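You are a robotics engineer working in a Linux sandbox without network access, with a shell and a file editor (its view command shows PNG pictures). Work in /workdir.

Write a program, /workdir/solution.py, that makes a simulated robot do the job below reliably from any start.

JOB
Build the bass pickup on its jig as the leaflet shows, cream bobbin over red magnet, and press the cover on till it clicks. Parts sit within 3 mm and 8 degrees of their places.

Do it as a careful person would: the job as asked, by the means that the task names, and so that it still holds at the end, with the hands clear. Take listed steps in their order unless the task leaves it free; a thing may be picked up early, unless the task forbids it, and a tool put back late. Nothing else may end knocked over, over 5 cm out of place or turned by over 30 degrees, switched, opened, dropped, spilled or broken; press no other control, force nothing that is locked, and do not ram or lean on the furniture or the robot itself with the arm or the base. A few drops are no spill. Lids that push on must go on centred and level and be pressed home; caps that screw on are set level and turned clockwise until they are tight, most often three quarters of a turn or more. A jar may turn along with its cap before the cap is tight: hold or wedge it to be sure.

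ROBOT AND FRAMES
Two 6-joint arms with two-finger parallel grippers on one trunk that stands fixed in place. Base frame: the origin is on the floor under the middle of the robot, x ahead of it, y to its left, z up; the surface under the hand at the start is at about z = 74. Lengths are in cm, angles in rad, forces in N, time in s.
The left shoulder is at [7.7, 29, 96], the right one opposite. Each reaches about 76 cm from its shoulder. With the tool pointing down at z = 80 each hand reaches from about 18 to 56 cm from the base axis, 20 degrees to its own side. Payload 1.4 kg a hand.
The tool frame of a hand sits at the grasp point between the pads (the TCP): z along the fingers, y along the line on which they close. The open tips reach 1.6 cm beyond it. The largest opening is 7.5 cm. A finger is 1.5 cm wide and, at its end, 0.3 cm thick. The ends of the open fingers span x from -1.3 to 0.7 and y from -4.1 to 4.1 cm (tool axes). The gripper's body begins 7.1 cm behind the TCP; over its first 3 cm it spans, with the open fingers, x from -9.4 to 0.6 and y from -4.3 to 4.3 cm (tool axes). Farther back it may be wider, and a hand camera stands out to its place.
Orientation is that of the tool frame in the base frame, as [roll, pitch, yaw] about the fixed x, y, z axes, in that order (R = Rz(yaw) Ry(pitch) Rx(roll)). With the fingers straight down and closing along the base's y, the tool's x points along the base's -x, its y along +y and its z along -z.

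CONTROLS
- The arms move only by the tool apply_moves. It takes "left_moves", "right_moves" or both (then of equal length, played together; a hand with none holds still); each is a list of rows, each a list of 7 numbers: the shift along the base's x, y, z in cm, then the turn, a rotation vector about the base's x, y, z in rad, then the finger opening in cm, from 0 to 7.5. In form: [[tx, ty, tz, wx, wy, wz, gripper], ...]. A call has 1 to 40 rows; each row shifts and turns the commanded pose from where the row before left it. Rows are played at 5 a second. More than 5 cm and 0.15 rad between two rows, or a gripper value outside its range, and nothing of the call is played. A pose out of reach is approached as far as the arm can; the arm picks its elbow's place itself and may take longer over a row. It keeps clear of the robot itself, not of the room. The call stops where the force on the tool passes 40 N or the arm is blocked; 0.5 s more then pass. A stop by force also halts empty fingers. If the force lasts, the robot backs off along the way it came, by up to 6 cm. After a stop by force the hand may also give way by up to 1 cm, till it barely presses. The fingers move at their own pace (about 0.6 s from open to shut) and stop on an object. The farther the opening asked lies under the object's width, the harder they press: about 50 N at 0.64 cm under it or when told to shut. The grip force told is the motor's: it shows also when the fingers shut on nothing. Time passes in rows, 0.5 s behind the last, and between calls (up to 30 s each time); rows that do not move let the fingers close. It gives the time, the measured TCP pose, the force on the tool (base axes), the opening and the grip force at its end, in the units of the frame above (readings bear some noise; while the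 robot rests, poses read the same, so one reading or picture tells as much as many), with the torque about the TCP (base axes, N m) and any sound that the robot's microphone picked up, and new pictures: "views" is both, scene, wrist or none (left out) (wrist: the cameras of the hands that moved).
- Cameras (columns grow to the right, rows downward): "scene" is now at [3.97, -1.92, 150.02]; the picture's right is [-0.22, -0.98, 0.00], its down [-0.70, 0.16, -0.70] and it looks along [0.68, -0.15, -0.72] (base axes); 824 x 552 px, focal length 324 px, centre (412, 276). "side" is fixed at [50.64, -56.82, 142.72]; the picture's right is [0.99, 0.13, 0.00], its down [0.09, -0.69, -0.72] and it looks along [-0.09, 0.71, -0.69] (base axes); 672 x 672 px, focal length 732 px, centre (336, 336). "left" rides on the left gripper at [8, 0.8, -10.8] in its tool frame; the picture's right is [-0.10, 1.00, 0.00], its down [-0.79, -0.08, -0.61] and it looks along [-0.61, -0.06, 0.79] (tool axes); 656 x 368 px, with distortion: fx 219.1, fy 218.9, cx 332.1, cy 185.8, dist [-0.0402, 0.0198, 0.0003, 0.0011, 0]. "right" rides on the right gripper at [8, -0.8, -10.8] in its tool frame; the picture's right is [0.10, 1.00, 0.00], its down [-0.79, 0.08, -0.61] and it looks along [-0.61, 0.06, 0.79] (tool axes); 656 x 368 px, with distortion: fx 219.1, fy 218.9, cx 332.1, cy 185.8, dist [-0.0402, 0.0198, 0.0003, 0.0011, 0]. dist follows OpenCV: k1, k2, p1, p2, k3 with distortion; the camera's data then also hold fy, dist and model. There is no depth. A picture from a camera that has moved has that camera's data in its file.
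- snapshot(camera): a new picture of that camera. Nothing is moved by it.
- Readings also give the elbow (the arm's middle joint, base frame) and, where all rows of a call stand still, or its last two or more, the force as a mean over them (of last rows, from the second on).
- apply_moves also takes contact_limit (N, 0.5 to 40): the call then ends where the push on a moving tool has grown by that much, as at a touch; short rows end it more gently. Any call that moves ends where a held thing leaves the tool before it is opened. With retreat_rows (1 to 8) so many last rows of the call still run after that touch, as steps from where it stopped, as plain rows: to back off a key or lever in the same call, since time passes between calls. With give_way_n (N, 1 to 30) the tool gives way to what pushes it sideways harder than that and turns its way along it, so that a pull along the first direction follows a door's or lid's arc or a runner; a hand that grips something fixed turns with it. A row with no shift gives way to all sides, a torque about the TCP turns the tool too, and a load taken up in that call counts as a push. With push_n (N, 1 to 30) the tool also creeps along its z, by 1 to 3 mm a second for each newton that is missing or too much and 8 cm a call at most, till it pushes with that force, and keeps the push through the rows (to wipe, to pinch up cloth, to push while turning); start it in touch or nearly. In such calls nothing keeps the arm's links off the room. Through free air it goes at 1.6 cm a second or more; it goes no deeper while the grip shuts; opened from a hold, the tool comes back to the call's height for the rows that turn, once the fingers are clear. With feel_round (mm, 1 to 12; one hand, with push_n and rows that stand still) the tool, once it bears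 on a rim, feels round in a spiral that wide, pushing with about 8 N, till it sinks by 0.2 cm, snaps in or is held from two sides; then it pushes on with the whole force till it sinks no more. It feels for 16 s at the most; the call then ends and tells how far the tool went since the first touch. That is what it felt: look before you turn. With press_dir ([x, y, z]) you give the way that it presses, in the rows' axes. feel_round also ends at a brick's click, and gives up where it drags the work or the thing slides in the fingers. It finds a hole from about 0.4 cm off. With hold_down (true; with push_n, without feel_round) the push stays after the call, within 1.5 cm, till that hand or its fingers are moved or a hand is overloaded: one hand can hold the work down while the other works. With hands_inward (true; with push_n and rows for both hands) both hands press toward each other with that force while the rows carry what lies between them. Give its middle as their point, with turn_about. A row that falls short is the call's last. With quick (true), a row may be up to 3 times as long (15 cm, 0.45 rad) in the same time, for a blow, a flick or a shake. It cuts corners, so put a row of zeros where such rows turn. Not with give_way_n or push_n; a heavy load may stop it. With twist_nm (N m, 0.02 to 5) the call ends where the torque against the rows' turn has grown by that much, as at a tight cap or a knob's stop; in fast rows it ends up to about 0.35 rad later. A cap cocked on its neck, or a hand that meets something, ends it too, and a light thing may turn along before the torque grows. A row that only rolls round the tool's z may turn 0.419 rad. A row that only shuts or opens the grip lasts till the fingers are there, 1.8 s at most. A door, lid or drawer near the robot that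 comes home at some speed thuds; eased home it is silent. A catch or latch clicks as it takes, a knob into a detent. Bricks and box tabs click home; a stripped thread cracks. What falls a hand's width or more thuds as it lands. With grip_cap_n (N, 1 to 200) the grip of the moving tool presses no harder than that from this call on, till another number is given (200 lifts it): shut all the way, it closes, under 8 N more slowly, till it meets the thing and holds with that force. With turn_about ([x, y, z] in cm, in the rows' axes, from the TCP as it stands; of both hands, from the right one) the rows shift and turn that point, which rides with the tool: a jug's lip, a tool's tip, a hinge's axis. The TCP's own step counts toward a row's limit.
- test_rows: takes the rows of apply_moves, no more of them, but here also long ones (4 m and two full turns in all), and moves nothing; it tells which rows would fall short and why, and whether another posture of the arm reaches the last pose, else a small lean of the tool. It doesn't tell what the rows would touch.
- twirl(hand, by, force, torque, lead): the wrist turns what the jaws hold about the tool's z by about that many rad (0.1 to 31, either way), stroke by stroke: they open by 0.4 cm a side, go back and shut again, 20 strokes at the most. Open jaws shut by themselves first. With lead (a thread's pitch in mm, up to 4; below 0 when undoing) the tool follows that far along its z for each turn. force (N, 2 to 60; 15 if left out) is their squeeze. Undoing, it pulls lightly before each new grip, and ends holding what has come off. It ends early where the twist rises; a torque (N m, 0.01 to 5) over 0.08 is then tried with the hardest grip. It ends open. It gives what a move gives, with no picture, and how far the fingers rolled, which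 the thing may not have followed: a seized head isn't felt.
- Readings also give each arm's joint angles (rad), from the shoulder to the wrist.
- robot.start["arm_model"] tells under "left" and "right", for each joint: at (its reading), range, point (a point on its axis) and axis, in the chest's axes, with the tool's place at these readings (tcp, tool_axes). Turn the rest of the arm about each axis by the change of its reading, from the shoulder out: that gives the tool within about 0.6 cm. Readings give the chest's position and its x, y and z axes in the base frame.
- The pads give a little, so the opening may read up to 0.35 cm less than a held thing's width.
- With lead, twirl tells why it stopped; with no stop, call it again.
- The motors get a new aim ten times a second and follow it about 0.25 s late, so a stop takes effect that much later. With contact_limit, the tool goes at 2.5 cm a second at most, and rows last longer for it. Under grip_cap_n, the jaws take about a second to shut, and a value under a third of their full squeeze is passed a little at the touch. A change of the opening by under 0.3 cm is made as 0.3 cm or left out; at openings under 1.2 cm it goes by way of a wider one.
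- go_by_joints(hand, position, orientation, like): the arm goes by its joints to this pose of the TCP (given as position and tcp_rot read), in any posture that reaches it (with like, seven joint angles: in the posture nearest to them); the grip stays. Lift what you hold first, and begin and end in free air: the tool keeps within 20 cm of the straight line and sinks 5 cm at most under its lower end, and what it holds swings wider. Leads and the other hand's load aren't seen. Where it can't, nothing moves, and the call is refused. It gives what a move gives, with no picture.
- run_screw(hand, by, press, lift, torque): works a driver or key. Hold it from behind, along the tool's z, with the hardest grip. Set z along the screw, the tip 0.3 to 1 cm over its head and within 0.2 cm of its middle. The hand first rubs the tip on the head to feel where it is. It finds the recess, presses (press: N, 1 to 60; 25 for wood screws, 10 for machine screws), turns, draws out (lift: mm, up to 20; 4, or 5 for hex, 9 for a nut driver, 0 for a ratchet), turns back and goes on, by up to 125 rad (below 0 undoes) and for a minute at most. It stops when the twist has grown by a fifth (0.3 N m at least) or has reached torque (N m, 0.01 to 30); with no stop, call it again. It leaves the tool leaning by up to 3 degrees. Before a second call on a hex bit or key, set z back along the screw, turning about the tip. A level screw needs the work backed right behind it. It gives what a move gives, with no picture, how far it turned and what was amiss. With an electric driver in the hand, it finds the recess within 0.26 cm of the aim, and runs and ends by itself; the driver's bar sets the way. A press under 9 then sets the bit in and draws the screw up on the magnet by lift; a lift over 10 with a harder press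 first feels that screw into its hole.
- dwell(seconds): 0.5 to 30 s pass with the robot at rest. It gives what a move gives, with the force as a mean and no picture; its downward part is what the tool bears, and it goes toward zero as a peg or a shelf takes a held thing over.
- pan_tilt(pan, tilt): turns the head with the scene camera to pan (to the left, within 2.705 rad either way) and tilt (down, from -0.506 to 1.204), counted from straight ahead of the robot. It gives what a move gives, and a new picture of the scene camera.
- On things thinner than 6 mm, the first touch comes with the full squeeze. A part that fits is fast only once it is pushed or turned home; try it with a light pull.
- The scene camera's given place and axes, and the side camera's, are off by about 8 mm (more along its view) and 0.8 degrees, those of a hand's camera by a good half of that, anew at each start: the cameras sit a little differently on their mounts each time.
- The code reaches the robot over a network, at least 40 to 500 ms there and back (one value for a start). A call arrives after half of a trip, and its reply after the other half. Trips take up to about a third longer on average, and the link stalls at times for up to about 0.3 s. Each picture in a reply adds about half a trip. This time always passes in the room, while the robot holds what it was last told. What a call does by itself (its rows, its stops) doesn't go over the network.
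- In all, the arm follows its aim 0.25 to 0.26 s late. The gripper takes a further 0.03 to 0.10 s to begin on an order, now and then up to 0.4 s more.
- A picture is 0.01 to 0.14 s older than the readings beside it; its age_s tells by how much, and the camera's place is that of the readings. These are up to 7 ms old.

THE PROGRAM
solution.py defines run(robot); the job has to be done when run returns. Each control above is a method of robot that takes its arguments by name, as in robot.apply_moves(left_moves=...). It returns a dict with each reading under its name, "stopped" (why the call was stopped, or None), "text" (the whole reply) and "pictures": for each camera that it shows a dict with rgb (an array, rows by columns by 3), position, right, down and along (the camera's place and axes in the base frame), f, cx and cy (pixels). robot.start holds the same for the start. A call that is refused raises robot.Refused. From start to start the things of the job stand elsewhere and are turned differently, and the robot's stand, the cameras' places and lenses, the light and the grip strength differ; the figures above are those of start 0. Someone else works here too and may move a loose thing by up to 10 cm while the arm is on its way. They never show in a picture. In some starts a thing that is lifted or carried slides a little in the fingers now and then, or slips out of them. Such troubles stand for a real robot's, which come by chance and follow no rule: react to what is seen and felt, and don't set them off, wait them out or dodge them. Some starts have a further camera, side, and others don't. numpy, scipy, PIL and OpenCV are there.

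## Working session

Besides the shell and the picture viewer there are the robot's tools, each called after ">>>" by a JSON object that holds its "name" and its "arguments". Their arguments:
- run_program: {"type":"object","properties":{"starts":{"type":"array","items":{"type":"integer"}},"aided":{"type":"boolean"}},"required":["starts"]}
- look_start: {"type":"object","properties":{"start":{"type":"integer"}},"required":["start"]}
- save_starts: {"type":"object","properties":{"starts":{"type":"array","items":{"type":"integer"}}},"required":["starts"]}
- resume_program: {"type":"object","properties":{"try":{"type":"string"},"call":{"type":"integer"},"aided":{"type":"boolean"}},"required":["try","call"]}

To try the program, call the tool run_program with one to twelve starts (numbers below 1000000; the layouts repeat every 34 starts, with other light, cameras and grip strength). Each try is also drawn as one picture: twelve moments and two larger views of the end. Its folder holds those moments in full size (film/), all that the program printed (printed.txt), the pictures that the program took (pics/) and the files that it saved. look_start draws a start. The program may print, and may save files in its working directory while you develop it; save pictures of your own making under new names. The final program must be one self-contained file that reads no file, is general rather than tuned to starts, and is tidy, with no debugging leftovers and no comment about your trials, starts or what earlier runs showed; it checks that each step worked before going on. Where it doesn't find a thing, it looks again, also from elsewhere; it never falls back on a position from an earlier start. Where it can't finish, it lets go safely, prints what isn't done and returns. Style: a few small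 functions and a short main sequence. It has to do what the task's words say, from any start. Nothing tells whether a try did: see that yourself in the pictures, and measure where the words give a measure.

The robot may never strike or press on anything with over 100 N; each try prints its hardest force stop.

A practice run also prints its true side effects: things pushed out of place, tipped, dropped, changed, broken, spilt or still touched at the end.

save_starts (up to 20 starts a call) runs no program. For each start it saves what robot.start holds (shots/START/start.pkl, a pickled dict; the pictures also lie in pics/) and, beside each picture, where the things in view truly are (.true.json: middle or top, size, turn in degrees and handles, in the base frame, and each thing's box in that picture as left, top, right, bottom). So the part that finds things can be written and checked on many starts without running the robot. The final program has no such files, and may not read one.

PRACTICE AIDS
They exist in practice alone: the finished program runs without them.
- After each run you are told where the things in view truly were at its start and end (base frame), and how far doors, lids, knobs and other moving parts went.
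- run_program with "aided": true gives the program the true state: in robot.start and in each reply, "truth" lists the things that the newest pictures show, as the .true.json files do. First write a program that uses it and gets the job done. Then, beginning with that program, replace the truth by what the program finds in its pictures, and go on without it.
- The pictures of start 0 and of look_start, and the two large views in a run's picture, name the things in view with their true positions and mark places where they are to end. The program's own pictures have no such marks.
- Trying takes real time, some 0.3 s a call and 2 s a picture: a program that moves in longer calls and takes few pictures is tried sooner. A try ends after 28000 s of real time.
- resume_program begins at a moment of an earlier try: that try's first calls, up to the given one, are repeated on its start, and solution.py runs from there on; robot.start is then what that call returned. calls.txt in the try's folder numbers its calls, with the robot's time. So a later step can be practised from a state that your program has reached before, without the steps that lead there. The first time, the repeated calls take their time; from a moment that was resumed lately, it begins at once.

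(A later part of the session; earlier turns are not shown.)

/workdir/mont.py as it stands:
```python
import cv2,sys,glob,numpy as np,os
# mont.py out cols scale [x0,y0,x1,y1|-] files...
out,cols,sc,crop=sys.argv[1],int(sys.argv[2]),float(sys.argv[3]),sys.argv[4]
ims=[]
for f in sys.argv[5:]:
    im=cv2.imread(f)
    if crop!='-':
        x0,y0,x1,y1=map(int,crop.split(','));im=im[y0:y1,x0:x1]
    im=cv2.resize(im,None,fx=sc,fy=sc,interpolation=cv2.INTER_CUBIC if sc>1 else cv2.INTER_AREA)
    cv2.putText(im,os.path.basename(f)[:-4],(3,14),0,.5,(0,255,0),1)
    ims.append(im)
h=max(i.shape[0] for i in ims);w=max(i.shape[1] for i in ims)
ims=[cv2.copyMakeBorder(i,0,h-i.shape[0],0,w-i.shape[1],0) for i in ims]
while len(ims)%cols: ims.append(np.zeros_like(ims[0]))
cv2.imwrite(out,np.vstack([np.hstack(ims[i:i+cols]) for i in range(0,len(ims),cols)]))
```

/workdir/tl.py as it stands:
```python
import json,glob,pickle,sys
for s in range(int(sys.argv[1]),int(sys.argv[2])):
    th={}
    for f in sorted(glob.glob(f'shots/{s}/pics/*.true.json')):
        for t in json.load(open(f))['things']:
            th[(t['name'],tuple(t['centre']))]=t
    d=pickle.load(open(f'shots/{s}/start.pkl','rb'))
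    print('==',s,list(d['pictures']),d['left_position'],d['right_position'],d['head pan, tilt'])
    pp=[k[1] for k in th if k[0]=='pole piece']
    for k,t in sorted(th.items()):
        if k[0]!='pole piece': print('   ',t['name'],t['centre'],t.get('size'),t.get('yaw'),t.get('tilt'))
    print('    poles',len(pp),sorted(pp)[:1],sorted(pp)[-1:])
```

View /workdir/m0.png

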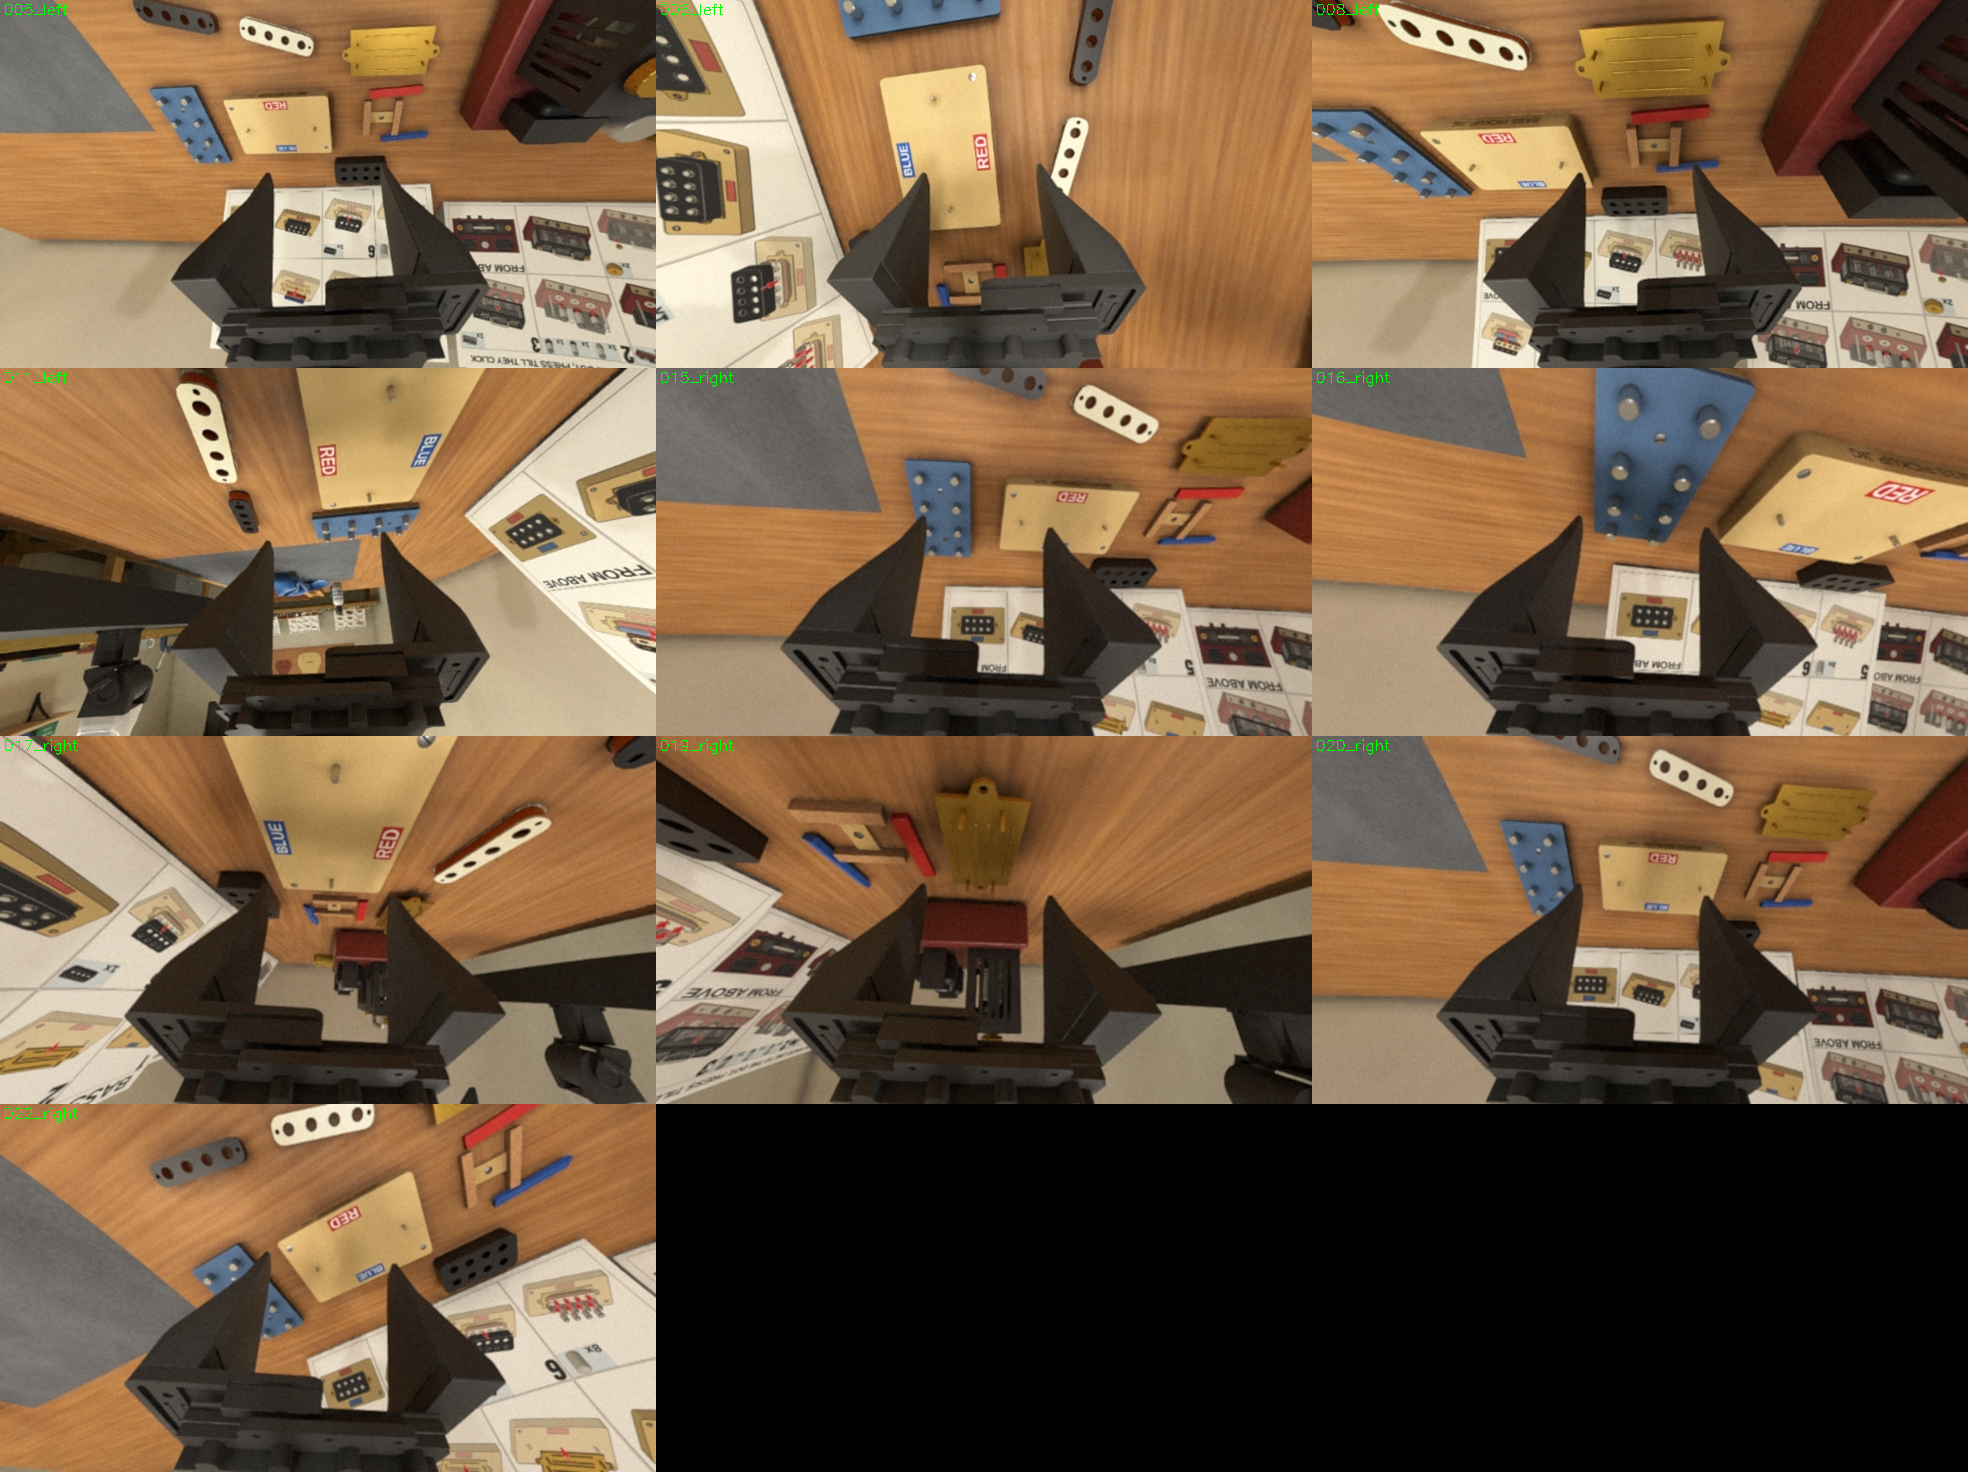

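View /workdir/m1.png

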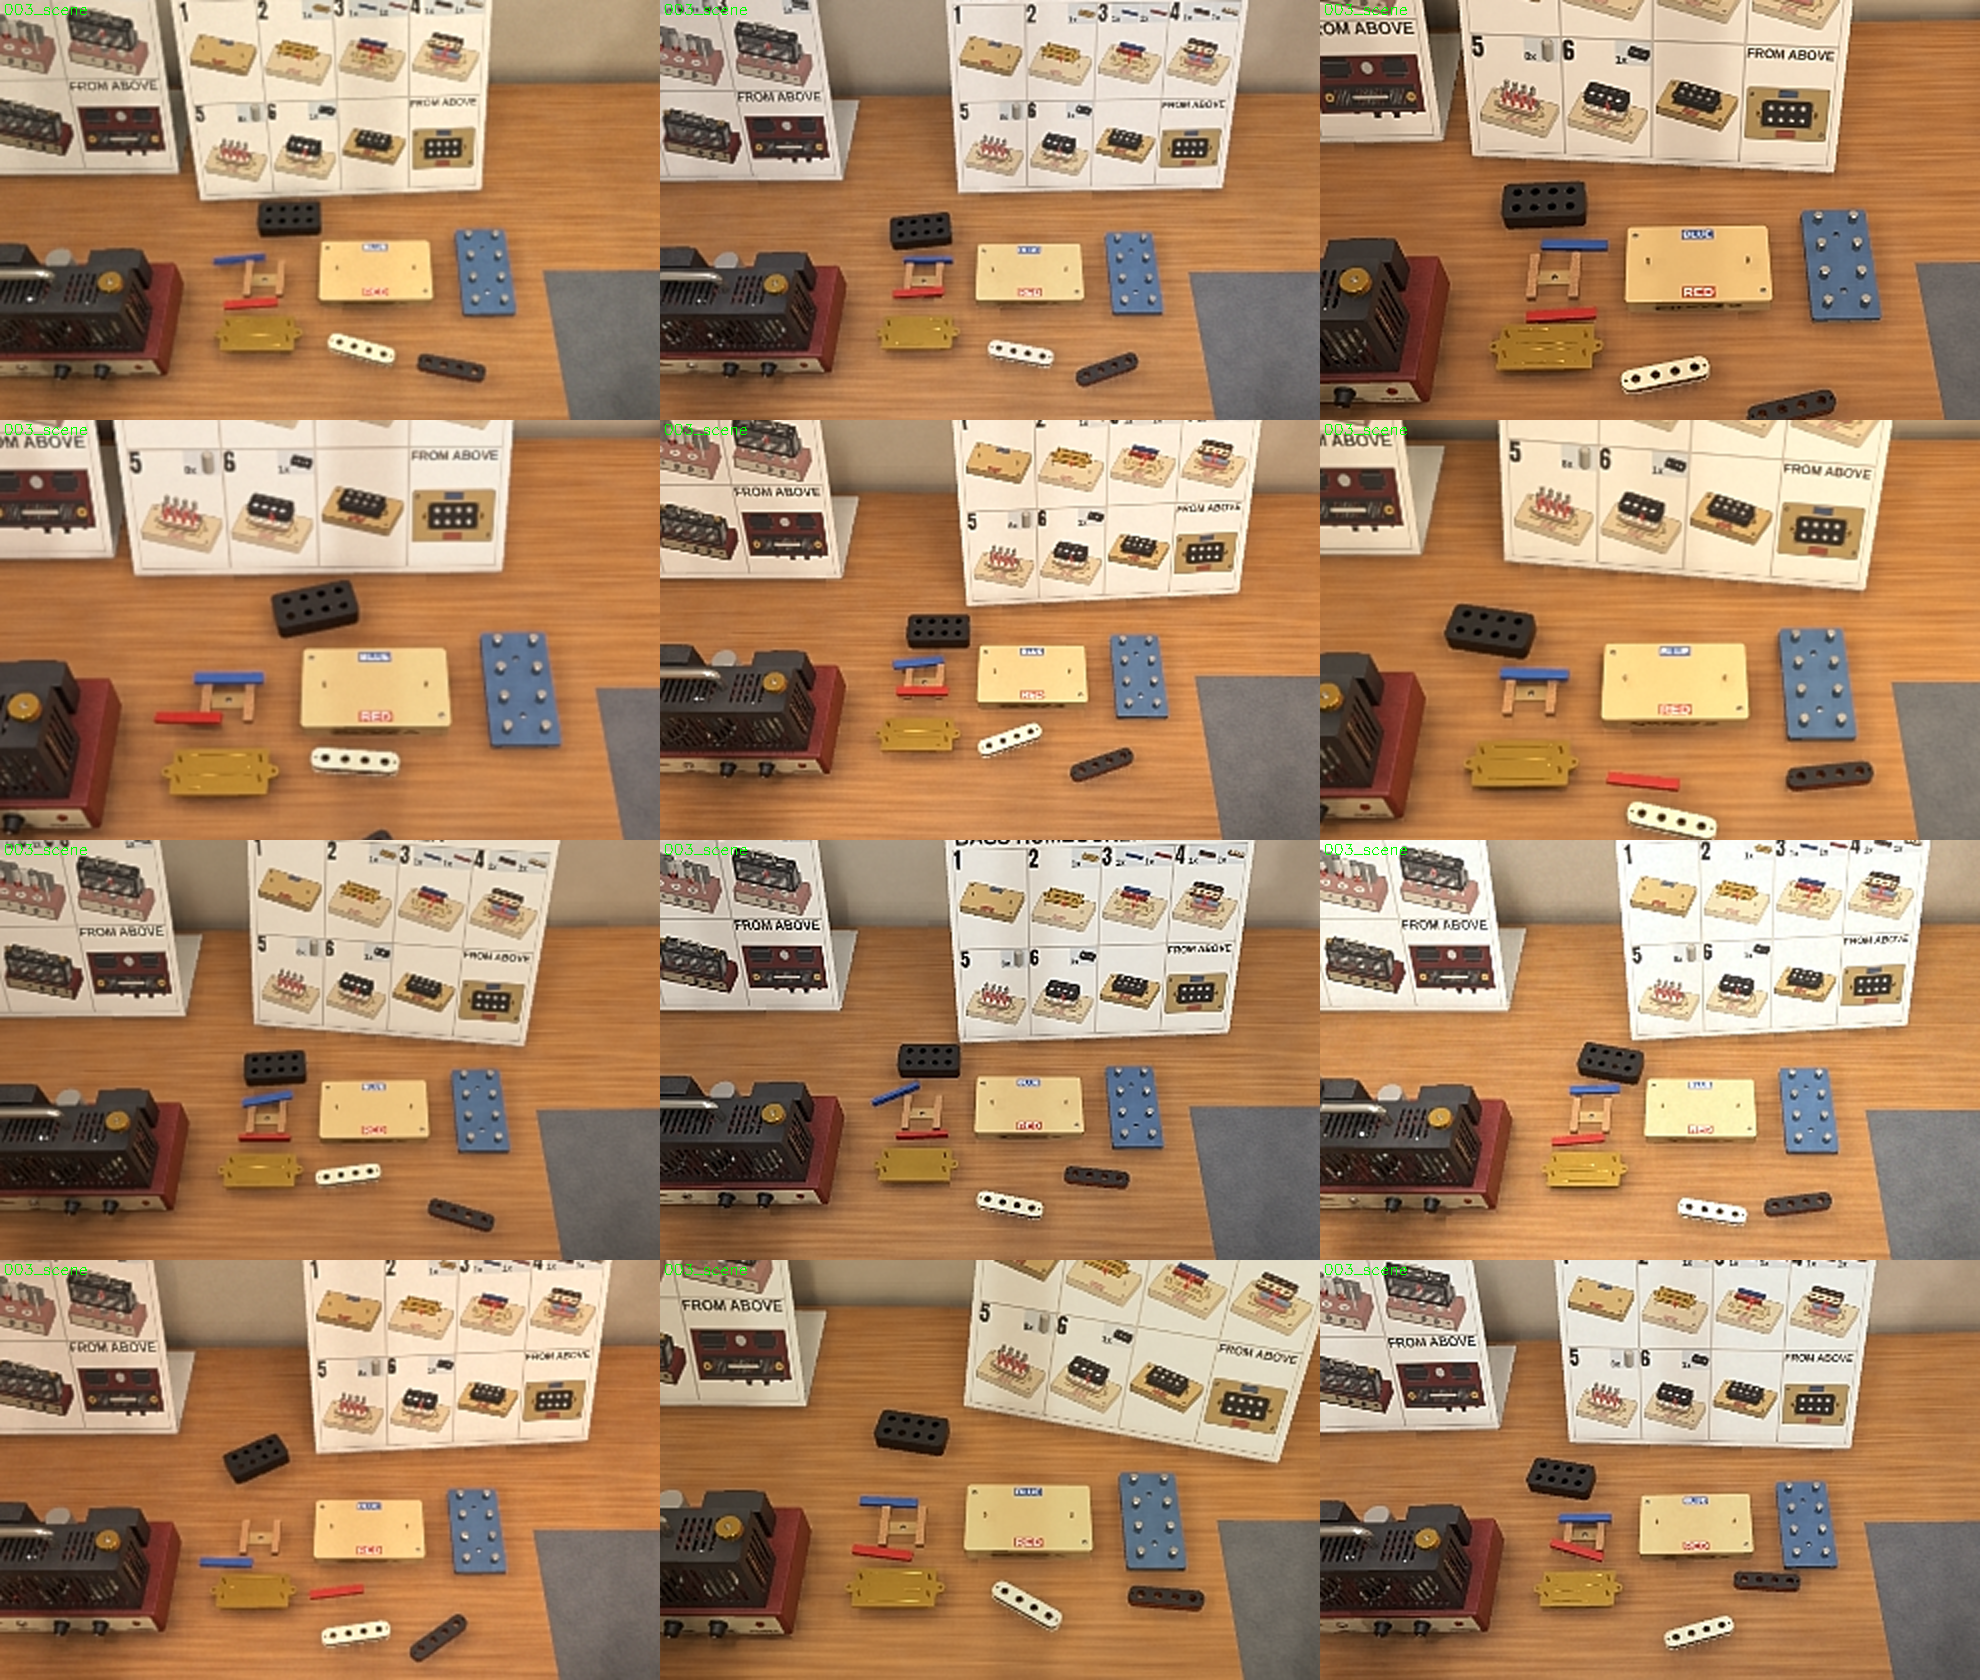

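```bash
cd /workdir && python3 mont.py m0.png 3 2.5 200,0,460,200 runs/008_start{0,3,6,15,16,22,26,28,29,30,31,32}/pics/008_left.png; python3 tl.py 0 34
```

```text
== 0 ['scene', 'right', 'left', 'side'] [30.4, 12.57, 96.52] [33.88, -20.15, 96.5] [-0.22, 0.801]
    bass pickup cover [63.1, 11.3, 75.0] [9.1, 4.8, 2.1] -88.0 0
    black bobbin [39.3, -10.3, 74.6] [8.6, 2.1, 1.2] -103.0 0
    blue bar magnet [56.3, 18.0, 74.5] [7.2, 1.2, 0.6] -84.0 26
    brass base plate [44.0, 14.2, 76.0] [11.4, 5.0, 1.6] -90.0 0
    cream bobbin [41.9, 0.9, 74.6] [8.6, 2.1, 1.2] -107.0 0
    rectifier valve [42.1, 32.0, 82.6] [3.2, 3.2, 8.2] -90.0 0
    red bar magnet [49.1, 15.8, 74.3] [7.2, 1.2, 0.6] -86.0 0
    thumb nut [42.1, 27.9, 89.7] [2.4, 2.3, 1.4] -90.0 0
    poles 8 [(48.6, -17.9, 75.5)] [(59.4, -14.1, 75.5)]
== 1 ['scene', 'right', 'left', 'side'] [27.26, 44.72, 99.37] [25.03, -47.87, 98.27] [0.152, 1.028]
    bass pickup cover [60.4, 12.7, 75.0] [9.1, 4.8, 2.1] -88.0 0
    black bobbin [34.2, -2.1, 74.6] [8.6, 2.1, 1.2] -94.0 0
    blue bar magnet [55.0, 13.8, 75.2] [7.2, 1.2, 0.6] -92.0 0
    brass base plate [44.0, 14.2, 76.0] [11.4, 5.0, 1.6] -90.0 0
    cream bobbin [40.3, -1.1, 74.6] [8.6, 2.1, 1.2] -67.0 0
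    red bar magnet [48.9, 18.0, 74.3] [7.2, 1.2, 0.6] -83.0 0
    thumb nut [42.1, 48.1, 89.7] [2.4, 2.3, 1.4] -90.0 0
    valve cage [42.1, 38.0, 86.0] [22.6, 6.2, 12.8] -90.0 0
    poles 8 [(48.6, -17.9, 75.5)] [(59.4, -14.1, 75.5)]
== 2 ['scene', 'right', 'left', 'side'] [27.21, 44.69, 96.22] [24.89, -47.66, 102.1] [0.264, 1.089]
    bass pickup cover [60.7, 15.8, 75.0] [9.1, 4.8, 2.1] -97.0 0
    black bobbin [44.7, -8.1, 74.6] [8.6, 2.1, 1.2] -81.0 0
    blue bar magnet [55.3, 13.8, 75.2] [7.2, 1.2, 0.6] -92.0 0
    brass base plate [44.0, 14.2, 76.0] [11.4, 5.0, 1.6] -90.0 0
    cream bobbin [38.5, -0.5, 74.6] [8.6, 2.1, 1.2] -112.0 0
    red bar magnet [49.2, 16.3, 74.3] [7.2, 1.2, 0.6] -95.0 0
    thumb nut [42.1, 48.1, 89.7] [2.4, 2.3, 1.4] -90.0 0
    valve cage [42.1, 38.0, 86.0] [22.6, 6.2, 12.8] -90.0 0
    poles 8 [(48.6, -17.9, 75.5)] [(59.4, -14.1, 75.5)]
== 3 ['scene', 'right', 'left', 'side'] [27.64, 44.94, 101.49] [33.18, -21.32, 96.5] [-0.052, 1.007]
    bass pickup cover [61.6, 15.2, 75.0] [9.1, 4.8, 2.1] -83.0 0
    black bobbin [38.6, -11.0, 74.6] [8.6, 2.1, 1.2] -70.0 0
    blue bar magnet [56.4, 13.8, 74.6] [7.2, 1.2, 0.6] -90.0 90
    brass base plate [44.0, 14.2, 76.0] [11.4, 5.0, 1.6] -90.0 0
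    cream bobbin [41.0, 0.3, 74.6] [8.6, 2.1, 1.2] -102.0 0
    red bar magnet [50.4, 14.6, 75.2] [7.2, 1.2, 0.6] -86.0 0
    thumb nut [42.1, 48.1, 89.7] [2.4, 2.3, 1.4] -90.0 0
    valve cage [42.1, 38.0, 86.0] [22.6, 6.2, 12.8] -90.0 0
    poles 8 [(48.6, -17.9, 75.5)] [(59.4, -14.1, 75.5)]
== 4 ['scene', 'right', 'left', 'side'] [31.94, 9.54, 96.57] [33.69, -19.98, 96.72] [-0.286, 0.89]
    bass pickup cover [64.5, 11.4, 75.0] [9.1, 4.8, 2.1] -104.0 0
    black bobbin [40.7, -15.3, 74.6] [8.6, 2.1, 1.2] -54.0 0
    blue bar magnet [57.3, 14.1, 74.3] [7.2, 1.2, 0.6] -89.0 0
    brass base plate [44.0, 14.2, 76.0] [11.4, 5.0, 1.6] -90.0 0
    cream bobbin [42.9, -0.9, 74.6] [8.6, 2.1, 1.2] -109.0 0
    rectifier valve [42.1, 32.0, 82.6] [3.2, 3.2, 8.2] -90.0 0
    red bar magnet [49.5, 14.2, 74.3] [7.2, 1.2, 0.6] -89.0 0
    thumb nut [42.1, 27.9, 89.7] [2.4, 2.3, 1.4] -90.0 0
    poles 8 [(48.6, -17.9, 75.5)] [(59.4, -14.1, 75.5)]
== 5 ['scene', 'right', 'left', 'side'] [30.5, 13.7, 100.17] [25.27, -47.76, 102.08] [-0.075, 0.997]
    bass pickup cover [61.9, 7.3, 75.0] [9.1, 4.8, 2.1] -74.0 0
    black bobbin [40.8, -10.3, 74.6] [8.6, 2.1, 1.2] -88.0 0
    blue bar magnet [55.3, 14.5, 75.2] [7.2, 1.2, 0.6] -88.0 0
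    brass base plate [44.0, 14.2, 76.0] [11.4, 5.0, 1.6] -90.0 0
    cream bobbin [41.0, 0.1, 74.6] [8.6, 2.1, 1.2] -99.0 0
    rectifier valve [42.1, 32.0, 82.6] [3.2, 3.2, 8.2] -90.0 0
    red bar magnet [50.9, 14.2, 75.2] [7.2, 1.2, 0.6] -90.0 0
    thumb nut [42.1, 27.9, 89.7] [2.4, 2.3, 1.4] -90.0 0
    poles 8 [(48.6, -17.9, 75.5)] [(59.4, -14.1, 75.5)]
== 6 ['scene', 'right', 'left', 'side'] [30.57, 13.11, 96.5] [25.2, -47.64, 96.37] [0.127, 1.021]
    bass pickup cover [62.3, 15.9, 75.0] [9.1, 4.8, 2.1] -88.0 0
    black bobbin [37.2, -9.6, 74.6] [8.6, 2.1, 1.2] -76.0 0
    blue bar magnet [57.2, 12.4, 74.3] [7.2, 1.2, 0.6] -92.0 0
    brass base plate [44.0, 14.2, 76.0] [11.4, 5.0, 1.6] -90.0 0
    cream bobbin [41.0, 2.4, 74.6] [8.6, 2.1, 1.2] -78.0 0
    flannel [35.5, -53.4, 76.0] None None None
    red bar magnet [48.3, 13.1, 74.3] [7.2, 1.2, 0.6] -86.0 180
    thumb nut [42.1, 27.9, 89.7] [2.4, 2.3, 1.4] -90.0 0
    poles 8 [(48.6, -17.9, 75.5)] [(59.4, -14.1, 75.5)]
== 7 ['scene', 'right', 'left', 'side'] [31.74, 10.89, 96.55] [25.03, -47.45, 96.36] [0.126, 1.056]
    bass pickup cover [62.2, 15.0, 75.0] [9.1, 4.8, 2.1] -97.0 0
    black bobbin [43.5, -5.9, 74.6] [8.6, 2.1, 1.2] -78.0 0
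    blue bar magnet [54.9, 14.3, 75.2] [7.2, 1.2, 0.6] -85.0 0
    brass base plate [44.0, 14.2, 76.0] [11.4, 5.0, 1.6] -90.0 0
    cream bobbin [38.0, -3.4, 74.6] [8.6, 2.1, 1.2] -103.0 0
    flannel [35.5, -53.4, 76.0] None None None
    red bar magnet [51.4, 14.3, 75.2] [7.2, 1.2, 0.6] -87.0 0
    thumb nut [42.1, 27.9, 89.7] [2.4, 2.3, 1.4] -90.0 0
    poles 8 [(48.6, -17.9, 75.5)] [(59.4, -14.1, 75.5)]
== 8 ['scene', 'right', 'left', 'side'] [31.12, 12.8, 96.48] [28.62, -17.13, 102.7] [0.049, 0.998]
    bass pickup cover [61.1, 15.3, 75.0] [9.1, 4.8, 2.1] -69.0 0
    black bobbin [44.2, -8.2, 74.6] [8.6, 2.1, 1.2] -96.0 0
    blue bar magnet [55.1, 14.2, 75.2] [7.2, 1.2, 0.6] -90.0 0
    brass base plate [44.0, 14.2, 76.0] [11.4, 5.0, 1.6] -90.0 0
    cream bobbin [39.4, 1.7, 74.6] [8.6, 2.1, 1.2] -83.0 0
    rectifier valve [42.1, 32.0, 82.6] [3.2, 3.2, 8.2] -90.0 0
    red bar magnet [50.9, 14.2, 75.2] [7.2, 1.2, 0.6] -90.0 0
    thumb nut [42.1, 27.9, 89.7] [2.4, 2.3, 1.4] -90.0 0
    poles 8 [(48.6, -17.9, 75.5)] [(59.4, -14.1, 75.5)]
== 9 ['scene', 'right', 'left', 'side'] [27.26, 44.57, 96.33] [24.83, -47.73, 101.27] [-0.185, 0.902]
    bass pickup cover [62.8, 14.1, 75.0] [9.1, 4.8, 2.1] -85.0 0
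    black bobbin [45.5, -8.8, 74.6] [8.6, 2.1, 1.2] -90.0 0
    blue bar magnet [57.1, 11.9, 74.3] [7.2, 1.2, 0.6] -91.0 0
    brass base plate [44.0, 14.2, 76.0] [11.4, 5.0, 1.6] -90.0 0
    cream bobbin [38.7, 1.7, 74.6] [8.6, 2.1, 1.2] -96.0 0
    red bar magnet [49.2, 13.7, 74.3] [7.2, 1.2, 0.6] -94.0 0
    thumb nut [42.1, 48.1, 89.7] [2.4, 2.3, 1.4] -90.0 0
    valve cage [42.1, 38.0, 86.0] [22.6, 6.2, 12.8] -90.0 0
    poles 8 [(48.6, -17.9, 75.5)] [(59.4, -14.1, 75.5)]
== 10 ['scene', 'right', 'left', 'side'] [30.46, 13.67, 96.53] [25.27, -47.3, 96.21] [-0.016, 0.997]
    bass pickup cover [62.1, 8.1, 75.0] [9.1, 4.8, 2.1] -86.0 0
    black bobbin [43.9, -12.7, 74.6] [8.6, 2.1, 1.2] -98.0 0
    blue bar magnet [56.8, 18.2, 74.3] [7.2, 1.2, 0.6] -99.0 0
    brass base plate [44.0, 14.2, 76.0] [11.4, 5.0, 1.6] -90.0 0
    cream bobbin [39.9, 0.6, 74.6] [8.6, 2.1, 1.2] -104.0 0
    flannel [35.5, -53.4, 76.0] None None None
    red bar magnet [49.6, 16.2, 74.3] [7.2, 1.2, 0.6] -88.0 0
    thumb nut [42.1, 27.9, 89.7] [2.4, 2.3, 1.4] -90.0 0
    poles 8 [(48.6, -17.9, 75.5)] [(59.4, -14.1, 75.5)]
== 11 ['scene', 'right', 'left', 'side'] [26.05, 8.96, 100.26] [25.46, -47.56, 99.32] [0.333, 1.19]
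    bass pickup cover [63.5, 4.3, 75.0] [9.1, 4.8, 2.1] -79.0 0
    black bobbin [38.0, -10.1, 74.6] [8.6, 2.1, 1.2] -112.0 0
    blue bar magnet [56.6, 18.9, 74.3] [7.2, 1.2, 0.6] -81.0 0
    brass base plate [44.0, 14.2, 76.0] [11.4, 5.0, 1.6] -90.0 0
    cream bobbin [40.7, 1.9, 74.6] [8.6, 2.1, 1.2] -89.0 0
    flannel [35.5, -53.4, 76.0] None None None
    red bar magnet [49.4, 12.1, 74.3] [7.2, 1.2, 0.6] -96.0 0
    thumb nut [42.1, 27.9, 89.7] [2.4, 2.3, 1.4] -90.0 0
    poles 8 [(48.6, -17.9, 75.5)] [(59.4, -14.1, 75.5)]
== 12 ['scene', 'right', 'left', 'side'] [27.33, 44.56, 98.48] [25.11, -47.69, 96.35] [-0.175, 1.042]
    bass pickup cover [61.2, 15.0, 75.0] [9.1, 4.8, 2.1] -86.0 0
    black bobbin [40.3, -15.2, 74.6] [8.6, 2.1, 1.2] -116.0 0
    blue bar magnet [55.7, 14.3, 75.2] [7.2, 1.2, 0.6] -93.0 0
    brass base plate [44.0, 14.2, 76.0] [11.4, 5.0, 1.6] -90.0 0
    cream bobbin [43.6, 0.1, 74.6] [8.6, 2.1, 1.2] -69.0 0
    red bar magnet [51.5, 14.2, 75.2] [7.2, 1.2, 0.6] -86.0 0
    thumb nut [42.1, 48.1, 89.7] [2.4, 2.3, 1.4] -90.0 0
    valve cage [42.1, 38.0, 86.0] [22.6, 6.2, 12.8] -90.0 0
    poles 8 [(48.6, -17.9, 75.5)] [(59.4, -14.1, 75.5)]
== 13 ['scene', 'right', 'left', 'side'] [32.54, 9.13, 96.58] [25.22, -47.59, 96.29] [0.391, 1.101]
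    bass pickup cover [62.5, 14.9, 75.0] [9.1, 4.8, 2.1] -95.0 0
    black bobbin [36.5, 2.0, 74.6] [8.6, 2.1, 1.2] -68.0 0
    blue bar magnet [56.8, 16.7, 74.3] [7.2, 1.2, 0.6] -83.0 0
    brass base plate [44.0, 14.2, 76.0] [11.4, 5.0, 1.6] -90.0 0
    cream bobbin [42.3, 0.6, 74.6] [8.6, 2.1, 1.2] -91.0 0
    flannel [35.5, -53.4, 76.0] None None None
    red bar magnet [48.9, 11.9, 74.3] [7.2, 1.2, 0.6] -92.0 0
    thumb nut [42.1, 27.9, 89.7] [2.4, 2.3, 1.4] -90.0 0
    poles 8 [(48.6, -17.9, 75.5)] [(59.4, -14.1, 75.5)]
== 14 ['scene', 'right', 'left', 'side'] [31.51, 10.74, 96.52] [25.04, -47.53, 96.39] [0.131, 0.965]
    bass pickup cover [65.9, 6.6, 75.0] [9.1, 4.8, 2.1] -68.0 0
    black bobbin [40.2, -13.0, 74.6] [8.6, 2.1, 1.2] -75.0 0
    blue bar magnet [55.5, 14.4, 75.2] [7.2, 1.2, 0.6] -89.0 0
    brass base plate [44.0, 14.2, 76.0] [11.4, 5.0, 1.6] -90.0 0
    cream bobbin [41.7, 2.2, 74.6] [8.6, 2.1, 1.2] -97.0 0
    flannel [35.5, -53.4, 76.0] None None None
    red bar magnet [51.2, 14.2, 75.2] [7.2, 1.2, 0.6] -89.0 0
    thumb nut [42.1, 27.9, 89.7] [2.4, 2.3, 1.4] -90.0 0
    poles 8 [(48.6, -17.9, 75.5)] [(59.4, -14.1, 75.5)]
== 15 ['scene', 'right', 'left', 'side'] [31.49, 10.93, 96.57] [34.26, -19.54, 96.52] [0.016, 1.019]
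    bass pickup cover [64.5, 5.4, 75.0] [9.1, 4.8, 2.1] -76.0 0
    black bobbin [35.0, 1.4, 74.6] [8.6, 2.1, 1.2] -58.0 0
    blue bar magnet [55.1, 14.2, 75.2] [7.2, 1.2, 0.6] -90.0 0
    brass base plate [44.0, 14.2, 76.0] [11.4, 5.0, 1.6] -90.0 0
    cream bobbin [45.3, 1.1, 74.6] [8.6, 2.1, 1.2] -95.0 0
    rectifier valve [42.1, 32.0, 82.6] [3.2, 3.2, 8.2] -90.0 0
    red bar magnet [50.4, 18.0, 75.0] [7.2, 1.2, 0.6] -98.0 11
    thumb nut [42.1, 27.9, 89.7] [2.4, 2.3, 1.4] -90.0 0
    poles 8 [(48.6, -17.9, 75.5)] [(59.4, -14.1, 75.5)]
== 16 ['scene', 'right', 'left', 'side'] [31.03, 12.68, 96.54] [33.55, -20.91, 96.48] [0.133, 1.028]
    bass pickup cover [61.6, 12.7, 75.0] [9.1, 4.8, 2.1] -89.0 0
    black bobbin [39.9, -10.0, 74.6] [8.6, 2.1, 1.2] -69.0 0
    blue bar magnet [55.8, 15.2, 75.1] [7.2, 1.2, 0.6] -74.0 12
    brass base plate [44.0, 14.2, 76.0] [11.4, 5.0, 1.6] -90.0 0
    cream bobbin [43.4, 2.0, 74.6] [8.6, 2.1, 1.2] -68.0 0
    rectifier valve [42.1, 32.0, 82.6] [3.2, 3.2, 8.2] -90.0 0
    red bar magnet [50.9, 14.2, 75.2] [7.2, 1.2, 0.6] -90.0 0
    thumb nut [42.1, 27.9, 89.7] [2.4, 2.3, 1.4] -90.0 0
    poles 8 [(48.6, -17.9, 75.5)] [(59.4, -14.1, 75.5)]
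== 17 ['scene', 'right', 'left', 'side'] [31.11, 12.77, 96.49] [24.95, -47.85, 96.39] [0.206, 0.956]
    bass pickup cover [61.4, 19.2, 75.0] [9.1, 4.8, 2.1] -85.0 0
    black bobbin [43.5, -11.1, 74.6] [8.6, 2.1, 1.2] -71.0 0
    blue bar magnet [54.4, 13.7, 75.2] [7.2, 1.2, 0.6] -94.0 0
    brass base plate [44.0, 14.2, 76.0] [11.4, 5.0, 1.6] -90.0 0
    cream bobbin [39.3, 1.5, 74.6] [8.6, 2.1, 1.2] -109.0 0
    flannel [35.5, -53.4, 76.0] None None None
    red bar magnet [49.2, 13.5, 74.3] [7.2, 1.2, 0.6] -85.0 0
    thumb nut [42.1, 27.9, 89.7] [2.4, 2.3, 1.4] -90.0 0
    poles 8 [(48.6, -17.9, 75.5)] [(59.4, -14.1, 75.5)]
== 18 ['scene', 'right', 'left', 'side'] [32.56, 8.74, 96.56] [25.03, -47.57, 96.27] [0.152, 0.869]
    bass pickup cover [63.2, 12.6, 75.0] [9.1, 4.8, 2.1] -76.0 0
    black bobbin [41.0, -8.3, 74.6] [8.6, 2.1, 1.2] -89.0 0
    blue bar magnet [56.8, 15.8, 74.3] [7.2, 1.2, 0.6] -90.0 0
    brass base plate [44.0, 14.2, 76.0] [11.4, 5.0, 1.6] -90.0 0
    cream bobbin [38.4, 2.0, 74.6] [8.6, 2.1, 1.2] -58.0 0
    flannel [35.5, -53.4, 76.0] None None None
    red bar magnet [50.2, 14.3, 75.2] [7.2, 1.2, 0.6] -93.0 0
    thumb nut [42.1, 27.9, 89.7] [2.4, 2.3, 1.4] -90.0 0
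    poles 8 [(48.6, -17.9, 75.5)] [(59.4, -14.1, 75.5)]
== 19 ['scene', 'right', 'left', 'side'] [27.24, 44.82, 99.69] [25.14, -47.82, 100.18] [0.169, 1.044]
    bass pickup cover [64.1, 17.4, 75.0] [9.1, 4.8, 2.1] -94.0 0
    black bobbin [44.3, -12.0, 74.6] [8.6, 2.1, 1.2] -97.0 0
    blue bar magnet [54.7, 14.0, 75.2] [7.2, 1.2, 0.6] -95.0 0
    brass base plate [44.0, 14.2, 76.0] [11.4, 5.0, 1.6] -90.0 0
    cream bobbin [41.3, 0.9, 74.6] [8.6, 2.1, 1.2] -80.0 0
    red bar magnet [50.3, 14.6, 75.2] [7.2, 1.2, 0.6] -100.0 0
    thumb nut [42.1, 48.1, 89.7] [2.4, 2.3, 1.4] -90.0 0
    valve cage [42.1, 38.0, 86.0] [22.6, 6.2, 12.8] -90.0 0
    poles 8 [(48.6, -17.9, 75.5)] [(59.4, -14.1, 75.5)]
== 20 ['scene', 'right', 'left', 'side'] [31.36, 11.33, 96.58] [33.63, -20.4, 98.79] [-0.033, 0.993]
    bass pickup cover [61.3, 19.2, 75.0] [9.1, 4.8, 2.1] -83.0 0
    black bobbin [41.9, -17.1, 74.6] [8.6, 2.1, 1.2] -58.0 0
    blue bar magnet [55.0, 14.5, 75.2] [7.2, 1.2, 0.6] -88.0 0
    brass base plate [44.0, 14.2, 76.0] [11.4, 5.0, 1.6] -90.0 0
    cream bobbin [41.6, -0.4, 74.6] [8.6, 2.1, 1.2] -71.0 0
    rectifier valve [42.1, 32.0, 82.6] [3.2, 3.2, 8.2] -90.0 0
    red bar magnet [48.4, 14.1, 74.3] [7.2, 1.2, 0.6] -93.0 180
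    thumb nut [42.1, 27.9, 89.7] [2.4, 2.3, 1.4] -90.0 0
    poles 8 [(48.6, -17.9, 75.5)] [(59.4, -14.1, 75.5)]
== 21 ['scene', 'right', 'left', 'side'] [30.58, 13.44, 96.55] [24.73, -47.62, 98.62] [-0.073, 0.948]
    bass pickup cover [61.8, 17.6, 75.0] [9.1, 4.8, 2.1] -91.0 0
    black bobbin [34.5, -3.7, 74.6] [8.6, 2.1, 1.2] -107.0 0
    blue bar magnet [55.1, 14.2, 75.2] [7.2, 1.2, 0.6] -90.0 0
    brass base plate [44.0, 14.2, 76.0] [11.4, 5.0, 1.6] -90.0 0
    cream bobbin [44.5, 1.3, 74.6] [8.6, 2.1, 1.2] -77.0 0
    rectifier valve [42.1, 32.0, 82.6] [3.2, 3.2, 8.2] -90.0 0
    red bar magnet [49.3, 14.5, 74.3] [7.2, 1.2, 0.6] -90.0 0
    thumb nut [42.1, 27.9, 89.7] [2.4, 2.3, 1.4] -90.0 0
    poles 8 [(48.6, -17.9, 75.5)] [(59.4, -14.1, 75.5)]
== 22 ['scene', 'right', 'left', 'side'] [26.05, 7.68, 99.72] [24.97, -47.78, 96.37] [-0.115, 1.014]
    bass pickup cover [60.8, 19.2, 75.0] [9.1, 4.8, 2.1] -101.0 0
    black bobbin [42.8, -16.3, 74.6] [8.6, 2.1, 1.2] -84.0 0
    blue bar magnet [54.8, 13.9, 75.2] [7.2, 1.2, 0.6] -92.0 0
    brass base plate [44.0, 14.2, 76.0] [11.4, 5.0, 1.6] -90.0 0
    cream bobbin [37.8, -0.6, 74.6] [8.6, 2.1, 1.2] -104.0 0
    flannel [35.5, -53.4, 76.0] None None None
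    red bar magnet [42.4, 2.2, 74.3] [7.2, 1.2, 0.6] -97.0 0
    thumb nut [42.1, 27.9, 89.7] [2.4, 2.3, 1.4] -90.0 0
    poles 8 [(48.6, -17.9, 75.5)] [(59.4, -14.1, 75.5)]
== 23 ['scene', 'right', 'left', 'side'] [32.33, 9.0, 96.51] [28.2, -17.75, 102.45] [-0.026, 0.979]
    bass pickup cover [62.8, 3.3, 75.0] [9.1, 4.8, 2.1] -81.0 0
    black bobbin [43.1, -18.1, 74.6] [8.6, 2.1, 1.2] -94.0 0
    blue bar magnet [57.2, 16.1, 74.3] [7.2, 1.2, 0.6] -88.0 0
    brass base plate [44.0, 14.2, 76.0] [11.4, 5.0, 1.6] -90.0 0
    cream bobbin [42.2, 0.3, 74.6] [8.6, 2.1, 1.2] -89.0 0
    rectifier valve [42.1, 32.0, 82.6] [3.2, 3.2, 8.2] -90.0 0
    red bar magnet [48.7, 13.8, 74.3] [7.2, 1.2, 0.6] -90.0 0
    thumb nut [42.1, 27.9, 89.7] [2.4, 2.3, 1.4] -90.0 0
    poles 8 [(48.6, -17.9, 75.5)] [(59.4, -14.1, 75.5)]
== 24 ['scene', 'right', 'left', 'side'] [30.99, 12.41, 96.57] [34.68, -18.72, 96.48] [-0.072, 0.986]
    bass pickup cover [61.9, 13.7, 75.0] [9.1, 4.8, 2.1] -88.0 0
    black bobbin [43.0, -10.8, 74.6] [8.6, 2.1, 1.2] -92.0 0
    blue bar magnet [55.3, 14.5, 75.2] [7.2, 1.2, 0.6] -93.0 0
    brass base plate [44.0, 14.2, 76.0] [11.4, 5.0, 1.6] -90.0 0
    cream bobbin [40.7, 1.9, 74.6] [8.6, 2.1, 1.2] -94.0 0
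    rectifier valve [42.1, 32.0, 82.6] [3.2, 3.2, 8.2] -90.0 0
    red bar magnet [49.1, 15.8, 74.3] [7.2, 1.2, 0.6] -84.0 0
    thumb nut [42.1, 27.9, 89.7] [2.4, 2.3, 1.4] -90.0 0
    poles 8 [(48.6, -17.9, 75.5)] [(59.4, -14.1, 75.5)]
== 25 ['scene', 'right', 'left', 'side'] [27.49, 44.69, 101.15] [34.1, -19.94, 96.55] [-0.246, 0.93]
    bass pickup cover [64.9, 8.9, 75.0] [9.1, 4.8, 2.1] -117.0 0
    black bobbin [34.9, 0.1, 74.6] [8.6, 2.1, 1.2] -120.0 0
    blue bar magnet [55.1, 14.2, 75.2] [7.2, 1.2, 0.6] -90.0 0
    brass base plate [44.0, 14.2, 76.0] [11.4, 5.0, 1.6] -90.0 0
    cream bobbin [42.3, 0.2, 74.6] [8.6, 2.1, 1.2] -96.0 0
    red bar magnet [51.0, 13.9, 75.2] [7.2, 1.2, 0.6] -88.0 0
    thumb nut [42.1, 48.1, 89.7] [2.4, 2.3, 1.4] -90.0 0
    valve cage [42.1, 38.0, 86.0] [22.6, 6.2, 12.8] -90.0 0
    poles 8 [(48.6, -17.9, 75.5)] [(59.4, -14.1, 75.5)]
== 26 ['scene', 'right', 'left', 'side'] [31.75, 10.02, 96.59] [25.08, -47.61, 96.29] [0.01, 1.056]
    bass pickup cover [61.5, 13.6, 75.0] [9.1, 4.8, 2.1] -86.0 0
    black bobbin [37.6, -12.1, 74.6] [8.6, 2.1, 1.2] -109.0 0
    blue bar magnet [55.7, 14.3, 75.2] [7.2, 1.2, 0.6] -78.0 0
    brass base plate [44.0, 14.2, 76.0] [11.4, 5.0, 1.6] -90.0 0
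    cream bobbin [43.4, 2.5, 74.6] [8.6, 2.1, 1.2] -82.0 0
    flannel [35.5, -53.4, 76.0] None None None
    red bar magnet [49.4, 14.2, 74.6] [7.2, 1.2, 0.6] -90.0 90
    thumb nut [42.1, 27.9, 89.7] [2.4, 2.3, 1.4] -90.0 0
    poles 8 [(48.6, -17.9, 75.5)] [(59.4, -14.1, 75.5)]
== 27 ['scene', 'right', 'left', 'side'] [31.44, 11.53, 96.6] [33.98, -20.17, 96.51] [0.105, 1.009]
    bass pickup cover [64.1, 9.6, 75.0] [9.1, 4.8, 2.1] -91.0 0
    black bobbin [45.0, -2.9, 74.6] [8.6, 2.1, 1.2] -101.0 0
    blue bar magnet [55.1, 14.2, 75.2] [7.2, 1.2, 0.6] -90.0 0
    brass base plate [44.0, 14.2, 76.0] [11.4, 5.0, 1.6] -90.0 0
    cream bobbin [38.1, 1.7, 74.6] [8.6, 2.1, 1.2] -107.0 0
    rectifier valve [42.1, 32.0, 82.6] [3.2, 3.2, 8.2] -90.0 0
    red bar magnet [49.6, 18.5, 74.3] [7.2, 1.2, 0.6] -91.0 0
    thumb nut [42.1, 27.9, 89.7] [2.4, 2.3, 1.4] -90.0 0
    poles 8 [(48.6, -17.9, 75.5)] [(59.4, -14.1, 75.5)]
== 28 ['scene', 'right', 'left', 'side'] [30.85, 12.59, 96.57] [25.31, -47.52, 100.54] [0.099, 1.19]
    bass pickup cover [62.0, 13.8, 75.0] [9.1, 4.8, 2.1] -90.0 0
    black bobbin [42.4, -10.0, 74.6] [8.6, 2.1, 1.2] -96.0 0
    blue bar magnet [56.1, 18.3, 74.6] [7.2, 1.2, 0.6] -63.0 90
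    brass base plate [44.0, 14.2, 76.0] [11.4, 5.0, 1.6] -90.0 0
    cream bobbin [38.3, 1.6, 74.6] [8.6, 2.1, 1.2] -102.0 0
    rectifier valve [42.1, 32.0, 82.6] [3.2, 3.2, 8.2] -90.0 0
    red bar magnet [49.1, 13.9, 74.6] [7.2, 1.2, 0.6] -87.0 90
    thumb nut [42.1, 27.9, 89.7] [2.4, 2.3, 1.4] -90.0 0
    poles 8 [(48.6, -17.9, 75.5)] [(59.4, -14.1, 75.5)]
== 29 ['scene', 'right', 'left', 'side'] [30.75, 13.7, 96.53] [24.98, -47.62, 102.19] [-0.126, 1.014]
    bass pickup cover [61.8, 12.0, 75.0] [9.1, 4.8, 2.1] -103.0 0
    black bobbin [39.4, -13.3, 74.6] [8.6, 2.1, 1.2] -82.0 0
    blue bar magnet [57.6, 14.2, 74.3] [7.2, 1.2, 0.6] -88.0 180
    brass base plate [44.0, 14.2, 76.0] [11.4, 5.0, 1.6] -90.0 0
    cream bobbin [38.2, -2.4, 74.6] [8.6, 2.1, 1.2] -100.0 0
    rectifier valve [42.1, 32.0, 82.6] [3.2, 3.2, 8.2] -90.0 0
    red bar magnet [49.1, 15.7, 74.3] [7.2, 1.2, 0.6] -84.0 0
    thumb nut [42.1, 27.9, 89.7] [2.4, 2.3, 1.4] -90.0 0
    poles 8 [(48.6, -17.9, 75.5)] [(59.4, -14.1, 75.5)]
== 30 ['scene', 'right', 'left', 'side'] [31.06, 12.15, 96.57] [25.39, -47.65, 99.38] [0.424, 1.112]
    bass pickup cover [66.9, 15.9, 75.0] [9.1, 4.8, 2.1] -59.0 0
    black bobbin [37.5, -9.7, 74.6] [8.6, 2.1, 1.2] -53.0 0
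    blue bar magnet [49.0, 18.6, 74.3] [7.2, 1.2, 0.6] -91.0 0
    brass base plate [44.0, 14.2, 76.0] [11.4, 5.0, 1.6] -90.0 0
    cream bobbin [38.0, 0.7, 74.6] [8.6, 2.1, 1.2] -81.0 0
    flannel [35.5, -53.4, 76.0] None None None
    red bar magnet [44.3, 3.4, 74.3] [7.2, 1.2, 0.6] -82.0 0
    thumb nut [42.1, 27.9, 89.7] [2.4, 2.3, 1.4] -90.0 0
    poles 8 [(48.6, -17.9, 75.5)] [(59.4, -14.1, 75.5)]
== 31 ['scene', 'right', 'left', 'side'] [32.32, 8.33, 96.64] [25.35, -47.4, 101.0] [0.286, 0.85]
    bass pickup cover [67.5, 14.1, 75.0] [9.1, 4.8, 2.1] -101.0 0
    black bobbin [43.1, -16.7, 74.6] [8.6, 2.1, 1.2] -95.0 0
    blue bar magnet [56.8, 16.3, 74.3] [7.2, 1.2, 0.6] -93.0 0
    brass base plate [44.0, 14.2, 76.0] [11.4, 5.0, 1.6] -90.0 0
    cream bobbin [42.1, -0.8, 74.6] [8.6, 2.1, 1.2] -122.0 0
    flannel [35.5, -53.4, 76.0] None None None
    red bar magnet [49.3, 16.3, 74.3] [7.2, 1.2, 0.6] -98.0 0
    thumb nut [42.1, 27.9, 89.7] [2.4, 2.3, 1.4] -90.0 0
    poles 8 [(48.6, -17.9, 75.5)] [(59.4, -14.1, 75.5)]
== 32 ['scene', 'right', 'left', 'side'] [27.19, 44.75, 98.73] [25.07, -47.64, 96.25] [0.038, 0.925]
    bass pickup cover [62.2, 18.1, 75.0] [9.1, 4.8, 2.1] -102.0 0
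    black bobbin [45.0, -10.1, 74.6] [8.6, 2.1, 1.2] -94.0 0
    blue bar magnet [55.1, 14.2, 75.2] [7.2, 1.2, 0.6] -90.0 0
    brass base plate [44.0, 14.2, 76.0] [11.4, 5.0, 1.6] -90.0 0
    cream bobbin [37.9, -1.2, 74.6] [8.6, 2.1, 1.2] -74.0 0
    red bar magnet [50.0, 14.9, 75.0] [7.2, 1.2, 0.6] -103.0 12
    thumb nut [42.1, 48.1, 89.7] [2.4, 2.3, 1.4] -90.0 0
    valve cage [42.1, 38.0, 86.0] [22.6, 6.2, 12.8] -90.0 0
    poles 8 [(48.6, -17.9, 75.5)] [(59.4, -14.1, 75.5)]
== 33 ['scene', 'right', 'left', 'side'] [31.38, 10.52, 96.59] [25.02, -47.37, 96.36] [-0.021, 0.995]
    bass pickup cover [62.6, 9.0, 75.0] [9.1, 4.8, 2.1] -89.0 0
    black bobbin [40.8, -14.0, 74.6] [8.6, 2.1, 1.2] -54.0 0
    blue bar magnet [56.6, 17.9, 74.3] [7.2, 1.2, 0.6] -85.0 0
    brass base plate [44.0, 14.2, 76.0] [11.4, 5.0, 1.6] -90.0 0
    cream bobbin [43.5, 0.4, 74.6] [8.6, 2.1, 1.2] -113.0 0
    flannel [35.5, -53.4, 76.0] None None None
    red bar magnet [50.8, 14.6, 75.2] [7.2, 1.2, 0.6] -91.0 0
    thumb nut [42.1, 27.9, 89.7] [2.4, 2.3, 1.4] -90.0 0
    poles 8 [(48.6, -17.9, 75.5)] [(59.4, -14.1, 75.5)]
```

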